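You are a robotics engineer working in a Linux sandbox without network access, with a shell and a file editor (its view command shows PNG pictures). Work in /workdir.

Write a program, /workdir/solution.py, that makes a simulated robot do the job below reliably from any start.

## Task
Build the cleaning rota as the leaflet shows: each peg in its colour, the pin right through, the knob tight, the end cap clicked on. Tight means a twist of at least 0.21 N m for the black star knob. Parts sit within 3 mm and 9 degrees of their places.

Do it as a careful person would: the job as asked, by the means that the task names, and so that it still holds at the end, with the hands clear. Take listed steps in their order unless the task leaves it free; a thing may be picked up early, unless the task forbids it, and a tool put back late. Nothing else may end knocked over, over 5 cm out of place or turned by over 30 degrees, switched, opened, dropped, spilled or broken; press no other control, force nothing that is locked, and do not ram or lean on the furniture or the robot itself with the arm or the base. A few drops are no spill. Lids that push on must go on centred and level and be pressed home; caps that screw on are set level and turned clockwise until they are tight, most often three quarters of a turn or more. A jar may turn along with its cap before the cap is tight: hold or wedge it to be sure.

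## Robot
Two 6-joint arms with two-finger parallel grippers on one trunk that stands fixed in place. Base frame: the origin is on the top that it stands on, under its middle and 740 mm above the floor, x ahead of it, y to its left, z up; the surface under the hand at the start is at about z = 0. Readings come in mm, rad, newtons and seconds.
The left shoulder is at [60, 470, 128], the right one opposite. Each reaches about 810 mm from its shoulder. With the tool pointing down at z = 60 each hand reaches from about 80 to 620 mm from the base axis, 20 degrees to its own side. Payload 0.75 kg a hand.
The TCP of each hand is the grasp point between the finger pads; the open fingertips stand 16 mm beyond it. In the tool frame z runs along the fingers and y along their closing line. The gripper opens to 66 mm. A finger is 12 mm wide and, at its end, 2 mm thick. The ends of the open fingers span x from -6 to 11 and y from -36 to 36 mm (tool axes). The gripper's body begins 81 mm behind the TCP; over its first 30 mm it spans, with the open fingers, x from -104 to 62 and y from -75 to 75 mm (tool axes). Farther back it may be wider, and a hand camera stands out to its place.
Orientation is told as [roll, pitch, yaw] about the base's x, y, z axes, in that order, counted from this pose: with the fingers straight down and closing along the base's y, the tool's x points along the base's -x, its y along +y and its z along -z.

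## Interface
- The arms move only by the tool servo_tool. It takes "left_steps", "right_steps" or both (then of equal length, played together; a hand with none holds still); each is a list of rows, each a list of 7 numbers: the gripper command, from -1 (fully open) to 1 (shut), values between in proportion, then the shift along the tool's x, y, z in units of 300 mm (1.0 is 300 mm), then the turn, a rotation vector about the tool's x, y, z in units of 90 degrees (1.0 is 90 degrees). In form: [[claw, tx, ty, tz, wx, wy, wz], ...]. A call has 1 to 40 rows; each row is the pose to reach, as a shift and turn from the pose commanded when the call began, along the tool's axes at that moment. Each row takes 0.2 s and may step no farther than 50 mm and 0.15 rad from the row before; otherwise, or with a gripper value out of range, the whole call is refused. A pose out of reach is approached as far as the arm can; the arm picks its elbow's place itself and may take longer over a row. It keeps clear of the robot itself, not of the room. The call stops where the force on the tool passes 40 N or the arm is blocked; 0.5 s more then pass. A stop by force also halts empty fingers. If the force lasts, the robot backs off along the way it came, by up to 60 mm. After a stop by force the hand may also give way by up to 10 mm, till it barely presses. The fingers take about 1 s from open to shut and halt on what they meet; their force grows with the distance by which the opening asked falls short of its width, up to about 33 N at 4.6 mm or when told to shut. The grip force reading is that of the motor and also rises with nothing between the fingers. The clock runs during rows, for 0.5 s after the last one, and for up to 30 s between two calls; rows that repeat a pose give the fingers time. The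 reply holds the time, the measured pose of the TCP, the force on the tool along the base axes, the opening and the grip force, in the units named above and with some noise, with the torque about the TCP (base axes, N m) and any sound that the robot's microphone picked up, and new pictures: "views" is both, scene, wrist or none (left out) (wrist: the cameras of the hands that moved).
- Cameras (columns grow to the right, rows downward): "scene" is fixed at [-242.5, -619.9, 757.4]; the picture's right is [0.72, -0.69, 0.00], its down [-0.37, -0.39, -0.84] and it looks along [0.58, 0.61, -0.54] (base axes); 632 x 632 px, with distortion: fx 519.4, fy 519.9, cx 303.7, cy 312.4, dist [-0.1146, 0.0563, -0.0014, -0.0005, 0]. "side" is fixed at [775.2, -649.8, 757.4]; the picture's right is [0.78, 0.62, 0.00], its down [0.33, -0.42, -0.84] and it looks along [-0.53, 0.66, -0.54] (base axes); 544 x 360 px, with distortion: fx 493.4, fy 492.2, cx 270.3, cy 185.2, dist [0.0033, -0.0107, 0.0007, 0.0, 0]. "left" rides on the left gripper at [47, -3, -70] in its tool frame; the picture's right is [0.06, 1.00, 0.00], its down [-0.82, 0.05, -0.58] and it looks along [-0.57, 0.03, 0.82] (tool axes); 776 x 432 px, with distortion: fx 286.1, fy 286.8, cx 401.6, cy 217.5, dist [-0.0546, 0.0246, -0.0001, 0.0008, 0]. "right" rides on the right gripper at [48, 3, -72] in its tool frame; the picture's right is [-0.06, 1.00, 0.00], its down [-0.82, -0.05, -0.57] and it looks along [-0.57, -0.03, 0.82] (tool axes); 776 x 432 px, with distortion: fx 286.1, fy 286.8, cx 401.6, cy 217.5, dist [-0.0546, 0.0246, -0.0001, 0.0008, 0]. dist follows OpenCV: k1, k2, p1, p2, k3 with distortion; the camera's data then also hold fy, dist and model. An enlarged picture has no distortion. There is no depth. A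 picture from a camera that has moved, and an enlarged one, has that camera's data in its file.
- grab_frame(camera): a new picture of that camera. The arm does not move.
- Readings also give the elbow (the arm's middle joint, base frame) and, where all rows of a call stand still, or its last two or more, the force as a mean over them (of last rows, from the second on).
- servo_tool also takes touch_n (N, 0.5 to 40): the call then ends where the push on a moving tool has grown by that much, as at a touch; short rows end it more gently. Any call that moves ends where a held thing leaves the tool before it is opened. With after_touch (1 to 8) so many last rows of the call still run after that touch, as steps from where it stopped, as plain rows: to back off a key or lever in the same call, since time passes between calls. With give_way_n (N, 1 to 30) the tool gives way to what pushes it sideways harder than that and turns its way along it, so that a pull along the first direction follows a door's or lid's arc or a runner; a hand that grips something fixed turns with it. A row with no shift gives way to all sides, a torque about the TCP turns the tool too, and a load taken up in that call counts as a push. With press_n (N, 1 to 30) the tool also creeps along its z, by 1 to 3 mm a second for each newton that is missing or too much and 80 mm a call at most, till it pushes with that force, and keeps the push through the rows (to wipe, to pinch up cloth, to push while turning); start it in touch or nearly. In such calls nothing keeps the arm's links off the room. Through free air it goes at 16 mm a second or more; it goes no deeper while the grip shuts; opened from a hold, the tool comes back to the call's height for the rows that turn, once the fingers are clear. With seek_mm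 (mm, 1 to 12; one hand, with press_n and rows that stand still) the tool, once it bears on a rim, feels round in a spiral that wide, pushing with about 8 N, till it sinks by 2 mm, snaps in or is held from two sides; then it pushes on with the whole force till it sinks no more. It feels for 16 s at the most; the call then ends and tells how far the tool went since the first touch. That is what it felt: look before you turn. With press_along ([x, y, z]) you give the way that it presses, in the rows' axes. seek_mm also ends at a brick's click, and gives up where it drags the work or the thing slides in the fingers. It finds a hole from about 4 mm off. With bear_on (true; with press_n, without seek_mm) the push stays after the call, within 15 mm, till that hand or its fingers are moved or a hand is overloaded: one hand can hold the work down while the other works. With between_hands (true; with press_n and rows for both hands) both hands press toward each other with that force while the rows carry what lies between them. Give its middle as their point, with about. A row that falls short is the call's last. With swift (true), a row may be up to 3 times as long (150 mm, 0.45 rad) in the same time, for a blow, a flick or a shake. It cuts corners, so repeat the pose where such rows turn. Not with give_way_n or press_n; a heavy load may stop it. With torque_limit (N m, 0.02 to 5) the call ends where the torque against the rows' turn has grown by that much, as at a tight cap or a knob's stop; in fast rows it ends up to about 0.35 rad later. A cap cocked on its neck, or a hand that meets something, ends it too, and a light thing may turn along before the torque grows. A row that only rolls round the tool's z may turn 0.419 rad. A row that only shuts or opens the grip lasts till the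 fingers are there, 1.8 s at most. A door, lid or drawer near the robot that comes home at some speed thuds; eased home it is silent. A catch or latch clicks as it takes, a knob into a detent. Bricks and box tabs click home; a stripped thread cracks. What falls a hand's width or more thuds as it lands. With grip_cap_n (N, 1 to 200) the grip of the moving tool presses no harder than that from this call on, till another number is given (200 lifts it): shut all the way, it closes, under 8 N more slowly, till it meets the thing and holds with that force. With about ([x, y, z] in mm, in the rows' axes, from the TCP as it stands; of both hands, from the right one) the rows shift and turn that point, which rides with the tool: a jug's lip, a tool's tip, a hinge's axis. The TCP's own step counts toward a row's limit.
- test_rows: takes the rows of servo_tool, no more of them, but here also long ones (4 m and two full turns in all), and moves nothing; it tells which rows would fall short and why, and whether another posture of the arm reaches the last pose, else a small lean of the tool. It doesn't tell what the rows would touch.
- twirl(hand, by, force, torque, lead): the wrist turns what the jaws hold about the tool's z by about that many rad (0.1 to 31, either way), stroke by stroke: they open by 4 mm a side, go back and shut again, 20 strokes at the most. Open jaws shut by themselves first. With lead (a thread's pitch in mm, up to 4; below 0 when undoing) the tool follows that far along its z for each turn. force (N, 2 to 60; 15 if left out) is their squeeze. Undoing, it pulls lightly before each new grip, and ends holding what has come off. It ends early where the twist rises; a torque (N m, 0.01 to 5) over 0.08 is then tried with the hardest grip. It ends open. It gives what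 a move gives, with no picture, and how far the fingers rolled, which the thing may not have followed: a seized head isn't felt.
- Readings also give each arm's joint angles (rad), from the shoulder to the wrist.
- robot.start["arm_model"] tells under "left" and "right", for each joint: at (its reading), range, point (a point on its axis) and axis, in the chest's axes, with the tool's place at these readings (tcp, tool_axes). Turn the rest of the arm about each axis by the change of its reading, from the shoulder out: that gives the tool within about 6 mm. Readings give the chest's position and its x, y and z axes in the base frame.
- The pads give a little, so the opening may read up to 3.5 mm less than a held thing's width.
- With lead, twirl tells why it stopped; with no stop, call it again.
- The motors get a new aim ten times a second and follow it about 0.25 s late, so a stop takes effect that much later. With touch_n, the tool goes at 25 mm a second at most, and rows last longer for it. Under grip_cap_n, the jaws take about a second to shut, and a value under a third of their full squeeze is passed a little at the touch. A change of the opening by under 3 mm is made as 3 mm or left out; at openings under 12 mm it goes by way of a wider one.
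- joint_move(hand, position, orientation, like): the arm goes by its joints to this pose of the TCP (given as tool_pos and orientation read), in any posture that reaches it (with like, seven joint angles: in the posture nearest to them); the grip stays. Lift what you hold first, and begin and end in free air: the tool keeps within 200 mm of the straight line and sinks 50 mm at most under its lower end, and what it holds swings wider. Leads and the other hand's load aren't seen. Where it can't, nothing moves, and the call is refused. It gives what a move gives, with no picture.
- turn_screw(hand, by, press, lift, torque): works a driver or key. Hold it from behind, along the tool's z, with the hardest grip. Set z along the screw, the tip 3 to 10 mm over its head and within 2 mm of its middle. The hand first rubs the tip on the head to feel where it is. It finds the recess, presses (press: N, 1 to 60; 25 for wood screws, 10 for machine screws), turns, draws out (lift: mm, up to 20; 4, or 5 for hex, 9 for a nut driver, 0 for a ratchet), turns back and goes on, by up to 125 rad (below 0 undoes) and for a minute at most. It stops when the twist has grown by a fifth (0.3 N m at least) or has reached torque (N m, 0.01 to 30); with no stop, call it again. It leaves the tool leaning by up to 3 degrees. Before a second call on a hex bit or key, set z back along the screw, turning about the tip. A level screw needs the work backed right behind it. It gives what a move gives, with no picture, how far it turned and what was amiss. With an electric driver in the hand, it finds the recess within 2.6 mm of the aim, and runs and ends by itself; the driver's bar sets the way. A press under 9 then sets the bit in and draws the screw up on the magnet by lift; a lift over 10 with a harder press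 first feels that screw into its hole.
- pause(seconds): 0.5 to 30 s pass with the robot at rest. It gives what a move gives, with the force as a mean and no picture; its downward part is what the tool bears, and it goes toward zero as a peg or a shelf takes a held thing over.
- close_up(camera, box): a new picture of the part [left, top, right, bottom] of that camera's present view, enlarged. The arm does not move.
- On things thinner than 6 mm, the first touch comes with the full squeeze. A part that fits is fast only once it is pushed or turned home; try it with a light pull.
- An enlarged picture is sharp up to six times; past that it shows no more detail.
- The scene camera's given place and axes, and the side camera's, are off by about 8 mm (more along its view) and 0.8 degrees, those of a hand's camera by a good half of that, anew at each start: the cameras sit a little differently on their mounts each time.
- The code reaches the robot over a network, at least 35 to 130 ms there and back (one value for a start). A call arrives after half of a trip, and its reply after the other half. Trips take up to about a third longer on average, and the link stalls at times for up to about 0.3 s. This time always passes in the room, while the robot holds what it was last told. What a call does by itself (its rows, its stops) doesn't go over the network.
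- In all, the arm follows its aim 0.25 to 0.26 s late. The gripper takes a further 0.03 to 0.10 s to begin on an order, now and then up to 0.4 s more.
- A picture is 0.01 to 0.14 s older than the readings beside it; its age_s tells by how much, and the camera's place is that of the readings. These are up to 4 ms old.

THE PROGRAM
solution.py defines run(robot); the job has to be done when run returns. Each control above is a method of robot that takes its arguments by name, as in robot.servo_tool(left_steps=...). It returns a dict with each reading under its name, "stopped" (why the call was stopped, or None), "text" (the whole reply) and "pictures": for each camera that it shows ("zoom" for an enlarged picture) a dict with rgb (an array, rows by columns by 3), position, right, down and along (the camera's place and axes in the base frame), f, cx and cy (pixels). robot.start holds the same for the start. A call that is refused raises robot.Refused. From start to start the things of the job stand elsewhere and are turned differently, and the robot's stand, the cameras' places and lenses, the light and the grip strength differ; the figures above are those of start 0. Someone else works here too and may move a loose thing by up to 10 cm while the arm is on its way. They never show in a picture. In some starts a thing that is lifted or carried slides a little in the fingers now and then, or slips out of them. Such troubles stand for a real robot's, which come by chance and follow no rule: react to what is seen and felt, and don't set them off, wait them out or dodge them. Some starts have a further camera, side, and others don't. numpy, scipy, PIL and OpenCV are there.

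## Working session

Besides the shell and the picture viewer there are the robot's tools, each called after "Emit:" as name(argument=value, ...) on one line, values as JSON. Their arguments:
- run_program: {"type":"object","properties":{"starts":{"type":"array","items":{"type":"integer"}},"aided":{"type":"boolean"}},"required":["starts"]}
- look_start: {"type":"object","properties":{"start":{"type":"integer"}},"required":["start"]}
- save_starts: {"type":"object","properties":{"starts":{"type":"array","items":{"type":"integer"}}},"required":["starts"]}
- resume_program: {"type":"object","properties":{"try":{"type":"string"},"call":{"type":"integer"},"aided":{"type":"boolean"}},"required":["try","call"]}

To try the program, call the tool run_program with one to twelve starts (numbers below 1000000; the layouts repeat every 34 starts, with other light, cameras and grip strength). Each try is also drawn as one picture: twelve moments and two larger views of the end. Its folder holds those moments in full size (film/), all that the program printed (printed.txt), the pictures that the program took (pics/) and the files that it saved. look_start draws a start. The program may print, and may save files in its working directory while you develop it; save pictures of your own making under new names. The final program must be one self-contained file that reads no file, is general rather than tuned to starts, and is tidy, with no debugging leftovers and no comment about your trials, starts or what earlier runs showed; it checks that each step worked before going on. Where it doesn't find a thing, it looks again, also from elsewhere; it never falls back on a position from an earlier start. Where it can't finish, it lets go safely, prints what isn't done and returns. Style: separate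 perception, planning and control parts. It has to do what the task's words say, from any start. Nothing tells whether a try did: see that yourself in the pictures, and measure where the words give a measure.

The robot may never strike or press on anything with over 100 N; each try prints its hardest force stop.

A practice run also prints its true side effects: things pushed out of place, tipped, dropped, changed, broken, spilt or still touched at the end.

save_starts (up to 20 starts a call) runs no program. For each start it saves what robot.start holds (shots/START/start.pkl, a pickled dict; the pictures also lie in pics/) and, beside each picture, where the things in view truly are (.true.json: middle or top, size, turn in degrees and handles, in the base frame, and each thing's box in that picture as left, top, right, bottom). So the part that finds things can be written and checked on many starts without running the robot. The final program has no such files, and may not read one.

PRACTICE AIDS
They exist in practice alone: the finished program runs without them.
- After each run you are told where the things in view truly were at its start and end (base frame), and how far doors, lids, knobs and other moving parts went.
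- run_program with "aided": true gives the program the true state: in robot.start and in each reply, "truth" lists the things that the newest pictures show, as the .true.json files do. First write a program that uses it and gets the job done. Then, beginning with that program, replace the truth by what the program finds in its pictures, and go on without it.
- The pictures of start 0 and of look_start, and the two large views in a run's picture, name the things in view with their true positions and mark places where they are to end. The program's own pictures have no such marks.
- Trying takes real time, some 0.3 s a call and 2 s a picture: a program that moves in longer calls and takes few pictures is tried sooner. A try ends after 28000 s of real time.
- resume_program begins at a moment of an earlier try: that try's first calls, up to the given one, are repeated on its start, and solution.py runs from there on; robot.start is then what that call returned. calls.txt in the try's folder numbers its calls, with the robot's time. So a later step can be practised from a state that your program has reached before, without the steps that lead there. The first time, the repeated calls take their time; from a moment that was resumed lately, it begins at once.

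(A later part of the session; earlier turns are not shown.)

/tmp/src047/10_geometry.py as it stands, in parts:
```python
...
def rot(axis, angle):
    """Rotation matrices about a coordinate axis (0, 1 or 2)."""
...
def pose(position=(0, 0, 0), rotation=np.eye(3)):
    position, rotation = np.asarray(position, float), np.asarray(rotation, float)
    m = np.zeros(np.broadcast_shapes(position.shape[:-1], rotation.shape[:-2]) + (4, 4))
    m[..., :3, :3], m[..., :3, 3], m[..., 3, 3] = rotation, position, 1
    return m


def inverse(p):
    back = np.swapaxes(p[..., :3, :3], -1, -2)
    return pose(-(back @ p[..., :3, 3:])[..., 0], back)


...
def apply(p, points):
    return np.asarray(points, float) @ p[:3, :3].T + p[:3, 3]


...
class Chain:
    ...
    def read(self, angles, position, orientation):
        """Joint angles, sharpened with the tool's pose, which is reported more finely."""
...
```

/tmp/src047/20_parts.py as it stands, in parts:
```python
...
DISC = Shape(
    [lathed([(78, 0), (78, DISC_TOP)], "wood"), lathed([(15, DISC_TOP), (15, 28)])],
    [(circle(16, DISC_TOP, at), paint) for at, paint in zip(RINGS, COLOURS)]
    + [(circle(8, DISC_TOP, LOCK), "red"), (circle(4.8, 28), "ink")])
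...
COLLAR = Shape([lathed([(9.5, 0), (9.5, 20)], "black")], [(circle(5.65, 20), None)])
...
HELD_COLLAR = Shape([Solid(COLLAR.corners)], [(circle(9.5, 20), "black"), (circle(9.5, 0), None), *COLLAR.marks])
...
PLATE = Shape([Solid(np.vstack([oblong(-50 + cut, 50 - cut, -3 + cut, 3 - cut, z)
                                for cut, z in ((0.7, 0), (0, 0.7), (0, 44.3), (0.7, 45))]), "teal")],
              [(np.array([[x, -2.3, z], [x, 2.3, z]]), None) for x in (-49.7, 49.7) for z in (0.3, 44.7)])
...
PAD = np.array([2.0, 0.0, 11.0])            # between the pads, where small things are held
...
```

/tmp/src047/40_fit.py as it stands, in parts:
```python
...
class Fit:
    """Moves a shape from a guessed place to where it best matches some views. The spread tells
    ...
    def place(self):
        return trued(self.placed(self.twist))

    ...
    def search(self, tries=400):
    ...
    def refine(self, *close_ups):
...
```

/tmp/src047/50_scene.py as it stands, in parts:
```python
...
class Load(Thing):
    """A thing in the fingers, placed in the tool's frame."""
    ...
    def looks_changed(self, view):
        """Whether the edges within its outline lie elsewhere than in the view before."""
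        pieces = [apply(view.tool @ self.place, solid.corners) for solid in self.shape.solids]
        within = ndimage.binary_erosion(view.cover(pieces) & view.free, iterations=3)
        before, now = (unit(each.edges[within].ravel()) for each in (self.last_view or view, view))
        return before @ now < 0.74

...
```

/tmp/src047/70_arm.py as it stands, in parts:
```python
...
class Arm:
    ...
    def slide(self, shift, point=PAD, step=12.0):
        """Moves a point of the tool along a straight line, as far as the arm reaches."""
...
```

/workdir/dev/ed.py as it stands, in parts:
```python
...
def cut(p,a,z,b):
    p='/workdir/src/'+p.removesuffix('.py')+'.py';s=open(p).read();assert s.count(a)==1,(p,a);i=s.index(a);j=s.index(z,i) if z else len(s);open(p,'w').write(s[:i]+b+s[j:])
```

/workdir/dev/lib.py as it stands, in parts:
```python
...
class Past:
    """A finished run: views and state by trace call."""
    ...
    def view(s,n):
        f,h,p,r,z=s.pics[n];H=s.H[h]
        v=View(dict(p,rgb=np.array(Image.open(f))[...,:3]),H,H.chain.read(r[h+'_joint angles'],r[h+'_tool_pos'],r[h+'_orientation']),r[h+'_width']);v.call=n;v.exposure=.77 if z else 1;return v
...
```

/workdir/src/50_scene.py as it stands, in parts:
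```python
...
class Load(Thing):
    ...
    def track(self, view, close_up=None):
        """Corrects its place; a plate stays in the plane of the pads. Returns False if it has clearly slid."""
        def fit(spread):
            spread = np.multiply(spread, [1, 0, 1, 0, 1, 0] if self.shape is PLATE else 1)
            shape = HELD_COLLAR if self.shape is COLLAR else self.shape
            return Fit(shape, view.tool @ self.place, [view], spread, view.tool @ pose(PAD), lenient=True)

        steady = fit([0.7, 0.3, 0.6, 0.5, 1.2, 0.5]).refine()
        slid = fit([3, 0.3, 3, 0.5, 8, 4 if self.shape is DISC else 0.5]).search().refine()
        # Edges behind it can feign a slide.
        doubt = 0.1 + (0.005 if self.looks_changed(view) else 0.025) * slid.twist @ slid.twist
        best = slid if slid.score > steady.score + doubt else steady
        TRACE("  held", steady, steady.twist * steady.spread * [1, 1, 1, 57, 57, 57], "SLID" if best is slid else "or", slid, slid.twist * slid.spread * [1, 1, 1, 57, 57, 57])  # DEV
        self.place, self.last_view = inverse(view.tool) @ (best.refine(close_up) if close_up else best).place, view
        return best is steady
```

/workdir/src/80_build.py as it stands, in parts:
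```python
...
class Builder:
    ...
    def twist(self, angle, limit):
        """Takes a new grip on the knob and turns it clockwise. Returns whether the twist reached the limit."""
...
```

```bash
cd /workdir/dev; cat > t148.py <<'E'
from lib import *
VAR={'none':None,'r1.2':([0,0,0,0,1.2,0],0),'r3':([0,0,0,0,3,0],0),'s3':([0,0,0,0,3,0],1),'t.3r3':([.3,0,.3,0,3,0],0)}
E={k:[] for k in [*VAR,'run']}
for run in sys.argv[1:]:
    P=Past(run);cur=None;nb=0
    for t in P.T:
        n=int(t[0])
        if t[1]=='PLATE': cur=None;nb=0
        S=P.S.get(n)
        if not S or not S['load'] or S['load'][0]!='plate' : continue
        if cur is None:
            f=next(P.S[k]['load'][1] for k in range(n-3,n+1) if k in P.S and P.S[k]['load']);cur={k:f for k in VAR}
        if t[1]=='BALK': nb+=1
        if nb>3: continue
        if t[1]=='held':
            z=P.pics[n][4];v=P.view(n-z);cu=[P.view(n)] if z else []
            for k,o in VAR.items():
                if o:
                    F=Fit(PLATE,v.tool@cur[k],[v],o[0],v.tool@pose(PAD),lenient=True)
                    if o[1]: F.search(60)
                    F.refine()
                    if cu: F.refine(*cu)
                    cur[k]=inverse(v.tool)@F.place
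        if t[1]!='down' or t[2]!='16.8': continue
        r=P.L[n][2];T={x['name']:x for x in r.get('truth',[])};h=('left','right')[S['arm']];H=P.H[h]
        if 'title plate' not in T: continue
        tool=H.tool(H.chain.read(r[h+'_joint angles'],r[h+'_tool_pos'],r[h+'_orientation']));B=T['rota board'];p=T['title plate'];e=np.sign(S['load'][1][0,0])
        true=(rot(2,-np.radians(B['yaw']))@(np.array(p['centre'])-B['centre'])+[0,-113,14])*[e,1,1];o=[]
        for k,ld in [*cur.items(),('run',S['load'][1])]:
            rel=inverse(S['parts']['board']['place'])@tool@ld;bel=(apply(rel,PLATE.middle)-[0,123,40.5])*[e,1,1]
            d=[true[0]-bel[0],true[2]-bel[2],p['tilt']-np.degrees(-e*rel[2,0])];E[k].append(d+[nb]);o.append('%4.1f %4.1f %4.1f'%tuple(d))
        if nb or abs(np.array([E[k][-1][:3] for k in E])).max()>2: print(run[-7:],n,nb,' | '.join(o))
for k,v in E.items():
    v=np.array(v);print(k,[np.sqrt((v[m,:3]**2).mean(0)).round(1) for m in (v[:,3]==0,v[:,3]>0)],v[v[:,3]==0,:3].mean(0).round(1))
E
(timeout 280 python3 t148.py $(cd ../runs; ls -d 046_* 047_start153) > /tmp/a1.txt 2>&1 &  timeout 280 python3 t148.py $(cd ../runs; ls -d 047_start1{37,41,44,56,58,65}) > /tmp/a2.txt 2>&1; wait); cat /tmp/a1.txt /tmp/a2.txt | cut -c1-150
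```

```text
tart104 939 0 -0.6 -0.0 -0.4 | -0.6  0.1  0.1 | -0.6  0.1  0.1 | -0.6  0.1  0.1 | -0.5  0.9 -1.2 | -0.1  2.0 -3.1
tart104 951 0  0.1 -0.9 -0.1 |  0.0 -0.8  0.4 |  0.0 -0.8  0.4 |  0.0 -0.8  0.4 |  0.3  0.4 -1.5 |  0.6  1.3 -3.1
start72 1709 0 -0.4  1.4 -0.4 | -0.2  1.0 -2.3 | -0.2  1.0 -2.3 | -0.2  1.0 -2.3 | -0.4  0.8 -2.4 | -0.3  0.8 -1.8
start75 973 0 -0.4  1.0 -0.4 | -0.1  0.4 -2.7 | -0.1  0.4 -2.7 | -0.1  0.4 -2.7 | -0.2  0.2 -2.7 |  0.3  0.3 -0.3
start95 1472 0 -1.1  0.2 -0.2 | -1.0 -0.0 -0.9 | -1.0 -0.0 -0.9 | -1.0 -0.0 -0.9 | -0.5 -0.0  1.6 | -0.3 -0.2  3.0
tart153 949 0  0.6  0.2  0.5 |  0.7  0.2  0.2 |  0.7  0.2  0.2 |  0.7  0.2  0.2 |  0.2  0.1 -0.1 |  3.6  1.7  0.0
tart153 961 0  1.2  0.3  0.2 |  1.3  0.2 -0.1 |  1.3  0.2 -0.1 |  1.3  0.2 -0.1 |  0.7 -0.0 -0.2 |  3.9  2.2 -1.2
tart153 975 1  0.9  0.4 -1.8 |  0.9  0.4 -1.8 |  0.9  0.4 -1.8 |  0.7  0.8 -0.3 |  0.1  0.5 -0.1 |  3.1  3.3 -2.3
tart153 989 2  0.6  0.2 -3.8 |  0.3  0.6 -1.9 |  0.3  0.6 -1.9 |  0.2  1.0 -0.7 | -0.5  0.4 -0.4 |  2.3  3.1 -2.6
tart153 1003 3  1.2 -0.5 -6.2 |  1.0  0.1 -4.0 |  0.5  0.9 -1.0 |  0.5  1.0 -0.4 | -0.1  0.6 -0.1 |  2.4  3.7 -3.1
tart153 1111 1  0.3 -0.7 -1.5 |  0.1 -0.3 -0.1 |  0.1 -0.3 -0.1 |  0.1 -0.3 -0.1 |  0.5 -0.3  0.1 |  0.6 -0.1 -0.1
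tart153 1124 2 -0.2 -0.7 -3.9 | -0.7  0.3 -0.3 | -0.7  0.3 -0.3 | -0.7  0.3 -0.3 | -0.2  0.4 -0.1 |  0.6  1.4 -1.1
tart153 1137 3 -0.4 -0.5 -4.2 | -0.9  0.6 -0.5 | -0.9  0.6 -0.5 | -0.9  0.6 -0.5 | -0.4  0.7 -0.3 |  0.9  2.3 -1.9
tart153 1371 0 -0.2  0.9 -0.0 | -0.1  0.7 -0.5 | -0.1  0.7 -0.5 | -0.1  0.7 -0.5 | -0.2  1.4 -1.7 |  1.1  3.6 -4.3
tart153 1468 0 -1.4  0.7 -0.1 | -1.3  0.6 -0.3 | -1.3  0.6 -0.3 | -1.3  0.6 -0.3 | -1.3  0.6 -0.3 |  1.1  4.7 -4.9
none [array([0.7, 0.7, 0.3]), array([0.7, 0.5, 3.9])] [-0.1  0.1  0. ]
r1.2 [array([0.6, 0.6, 1. ]), array([0.7, 0.4, 2. ])] [-0.1  0.  -0.4]
r3 [array([0.6, 0.6, 1. ]), array([0.6, 0.6, 1.2])] [-0.1  0.  -0.4]
s3 [array([0.6, 0.5, 1.1]), array([0.6, 0.7, 0.4])] [-0.1  0.  -0.2]
t.3r3 [array([0.6, 0.6, 1.3]), array([0.4, 0.5, 0.2])] [-0.1  0.3 -0.6]
run [array([1.5, 1.8, 2.3]), array([1.9, 2.6, 2.1])] [ 0.8  1.3 -1.3]
tart158 898 0 -0.7  0.1  0.5 | -0.7  0.2  0.6 | -0.7  0.2  0.6 | -2.3  2.6 10.0 | -1.0  0.3 -0.5 | -1.0  0.5 -1.2
tart165 1203 0 -0.3 -0.6 -3.6 |  0.1 -1.1 -5.7 |  0.1 -1.1 -5.6 | -1.0  0.5  0.4 | -0.7 -0.3 -4.5 | -0.8  2.1 -3.7
tart165 1217 1 -0.5 -0.3 -4.1 | -0.1 -1.0 -6.5 | -0.1 -0.9 -6.4 | -1.2  0.8 -0.0 | -1.1  0.5 -4.7 | -1.1  2.6 -4.9
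tart165 1232 2 -0.7  0.5  0.7 | -0.6  0.3  0.1 | -0.6  0.3  0.1 | -0.6  0.3  0.1 | -1.1  0.7 -3.6 | -1.1  2.6 -2.5
tart165 1246 3 -0.9  0.1  0.1 | -0.8 -0.0 -0.4 | -0.8 -0.0 -0.4 | -0.8 -0.0 -0.4 | -1.4  0.4 -4.8 | -1.0  1.0 -5.0
tart165 1489 1 -0.8 -0.1  0.5 | -0.8 -0.1  0.4 | -0.8 -0.1  0.4 | -0.8 -0.1  0.4 |  0.0  0.8 -0.6 |  0.1  1.0 -0.8
none [array([0.7, 0.5, 1.3]), array([0.7, 0.3, 2.1])] [ 0.  -0.2 -0.3]
r1.2 [array([0.6, 0.5, 2.1]), array([0.6, 0.5, 3.3])] [ 0.1 -0.2 -0.5]
r3 [array([0.6, 0.5, 2.1]), array([0.6, 0.5, 3.2])] [ 0.1 -0.2 -0.5]
s3 [array([1.1, 1. , 3.6]), array([0.9, 0.4, 0.3])] [-0.3  0.3  1.4]
t.3r3 [array([0.8, 0.6, 1.8]), array([1.1, 0.6, 3.8])] [ 0.1  0.1 -0.7]
run [array([0.9, 1.2, 1.7]), array([0.9, 2. , 3.7])] [ 0.2  0.7 -1. ]
```

```bash
cd /workdir/dev; cat > t149.py <<'E'
from lib import *
for run in sys.argv[1:]:
    P=Past(run);cur=None;nb=0;o=[]
    for t in P.T:
        n=int(t[0])
        if t[1]=='PLATE': cur=None;nb=0;o=[]
        S=P.S.get(n)
        if not S or not S['load'] or S['load'][0]!='plate' : continue
        if cur is None: cur=Load(PLATE,next(P.S[k]['load'][1] for k in range(n-3,n+1) if k in P.S and P.S[k]['load']))
        if t[1]=='BALK': nb+=1
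        if nb>4: continue
        if t[1]=='held':
            z=P.pics[n][4];v=P.view(n-z)
            A=Fit(PLATE,v.tool@cur.place,[v],[0]*6,v.tool@pose(PAD),lenient=True).refine()
            F=Fit(PLATE,v.tool@cur.place,[v],[0,0,0,0,2.5,0],v.tool@pose(PAD),lenient=True).search(60).refine()
            ch=cur.looks_changed(v);ok=F.score>A.score+0.04+(0.005 if ch else 0.025)*F.twist@F.twist
            o.append('%.2f%+.2f %4.1f%s%s'%(A.score,F.score-A.score,2.5*F.twist[4],'c'*int(ch),'*'*int(ok)))
            cur.place,cur.last_view=inverse(v.tool)@(F if ok else A).place,v
        if t[1]!='down' or t[2]!='16.8': continue
        r=P.L[n][2];T={x['name']:x for x in r.get('truth',[])};h=('left','right')[S['arm']];H=P.H[h]
        if 'title plate' not in T: continue
        tool=H.tool(H.chain.read(r[h+'_joint angles'],r[h+'_tool_pos'],r[h+'_orientation']));p=T['title plate'];e=np.sign(S['load'][1][0,0])
        rel=inverse(S['parts']['board']['place'])@tool@cur.place
        print(run[-3:],n,nb,'err %4.1f'%(p['tilt']-np.degrees(-e*rel[2,0])),' | '.join(o));o=[]
E
(timeout 280 python3 t149.py $(cd ../runs; ls -d 046_* 047_start153) > /tmp/a1.txt 2>&1 &  timeout 280 python3 t149.py $(cd ../runs; ls -d 047_start1{37,41,44,56,58,65}) > /tmp/a2.txt 2>&1; wait); cat /tmp/a1.txt /tmp/a2.txt | cut -c1-150
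```

```text
104 927 0 err  0.1 0.64+0.02  0.3 | 0.66+0.03  0.4c | 0.63+0.04  0.5
104 939 0 err -0.4 0.62+0.02  0.5 | 0.65+0.03  0.4
104 951 0 err  0.4 0.63+0.04  0.4 | 0.63+0.04  0.5*
113 1025 0 err  0.1 0.63+0.03  0.2 | 0.62+0.03  0.2 | 0.69+0.03  0.2c
133 1919 0 err  0.0 0.55+0.00  0.2 | 0.58+0.01  0.2c | 0.58+0.01  0.2c
t72 1709 0 err -2.3 0.67+0.05 -1.8 | 0.59+0.04 -2.0 | 0.59+0.06 -1.8*
t75 973 0 err -2.6 0.46+0.07 -2.2* | 0.56-0.00 -0.2c | 0.60-0.00 -0.1
t86 959 0 err  1.7 0.59+0.04  1.6 | 0.60+0.09  1.6c* | 0.64-0.00 -0.0
t95 1472 0 err -0.9 0.61+0.01 -1.1 | 0.57+0.03 -1.1 | 0.60+0.04 -0.7*
153 949 0 err  0.5 0.70-0.00 -0.2 | 0.53+0.01 -0.4c | 0.53+0.01 -0.3 | 0.52+0.01 -0.3
153 961 0 err  0.2 0.52+0.01 -0.3 | 0.51+0.01 -0.4
153 975 1 err -0.3 0.47+0.08  1.6* | 0.53+0.00  0.0
153 989 2 err -0.7 0.51+0.03  1.5 | 0.50+0.08  1.5*
153 1003 3 err -0.4 0.47+0.14  2.7* | 0.59+0.00 -0.0
153 1098 0 err -0.2 0.47+0.01 -0.5 | 0.54-0.00 -0.5 | 0.58-0.00 -0.5
153 1111 1 err -0.1 0.46+0.08  1.4* | 0.51-0.00 -0.0
153 1124 2 err -0.3 0.45+0.06  2.2* | 0.53-0.00  0.0
153 1137 3 err -0.6 0.51+0.00  0.2 | 0.56-0.00  0.2
153 1159 4 err -0.4 0.44+0.09  2.6* | 0.56-0.00 -0.0 | 0.55-0.00 -0.0 | 0.56+0.00  0.0
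153 1356 0 err -0.0 0.64+0.00 -0.4 | 0.53-0.01 -0.5c | 0.51-0.00 -0.5
153 1371 0 err -0.0 0.53+0.00 -0.5 | 0.53-0.00 -0.5 | 0.52-0.00 -0.5
153 1468 0 err -0.1 0.45+0.01 -0.3 | 0.48+0.01 -0.3 | 0.53+0.00 -0.2
153 1563 0 err  0.8 0.60-0.00  0.2 | 0.69-0.00  0.2 | 0.70+0.00  0.2
137 756 0 err -0.4 0.59-0.00  0.1 | 0.63+0.00 -0.0c | 0.49+0.01 -0.2
141 901 0 err  0.3 0.65+0.02  0.5 | 0.58+0.04  1.2c | 0.55+0.04  1.3c
144 791 0 err  0.8 0.77+0.00  0.0 | 0.68-0.00 -0.1c | 0.68-0.00 -0.1c
156 774 0 err  0.4 0.66+0.00  0.1 | 0.69+0.00  0.0c | 0.70+0.00  0.0c
158 898 0 err  0.5 0.59+0.00  6.0 | 0.59-0.00  0.1 | 0.58+0.00  0.1
165 1203 0 err  0.4 0.63-0.01 -1.2 | 0.59+0.07  4.0c* | 0.62-0.00 -0.0c | 0.66-0.00 -0.0c
165 1217 1 err -0.1 0.65+0.01  0.1c | 0.67+0.01  0.1c
165 1232 2 err  0.1 0.61+0.08 -4.6c* | 0.68-0.00  0.0c
165 1246 3 err -0.5 0.67+0.00  0.1c | 0.67+0.01  0.1c
165 1261 4 err  1.1 0.67+0.02 -0.9c | 0.66+0.02 -0.9c
165 1464 0 err -0.1 0.80-0.01 -0.2 | 0.67-0.00 -0.2c | 0.68-0.00 -0.2c
165 1476 0 err -0.4 0.64+0.00 -0.2c | 0.68+0.00 -0.2c
165 1489 1 err  0.5 0.64-0.00 -0.1c | 0.64-0.01 -0.1c
```

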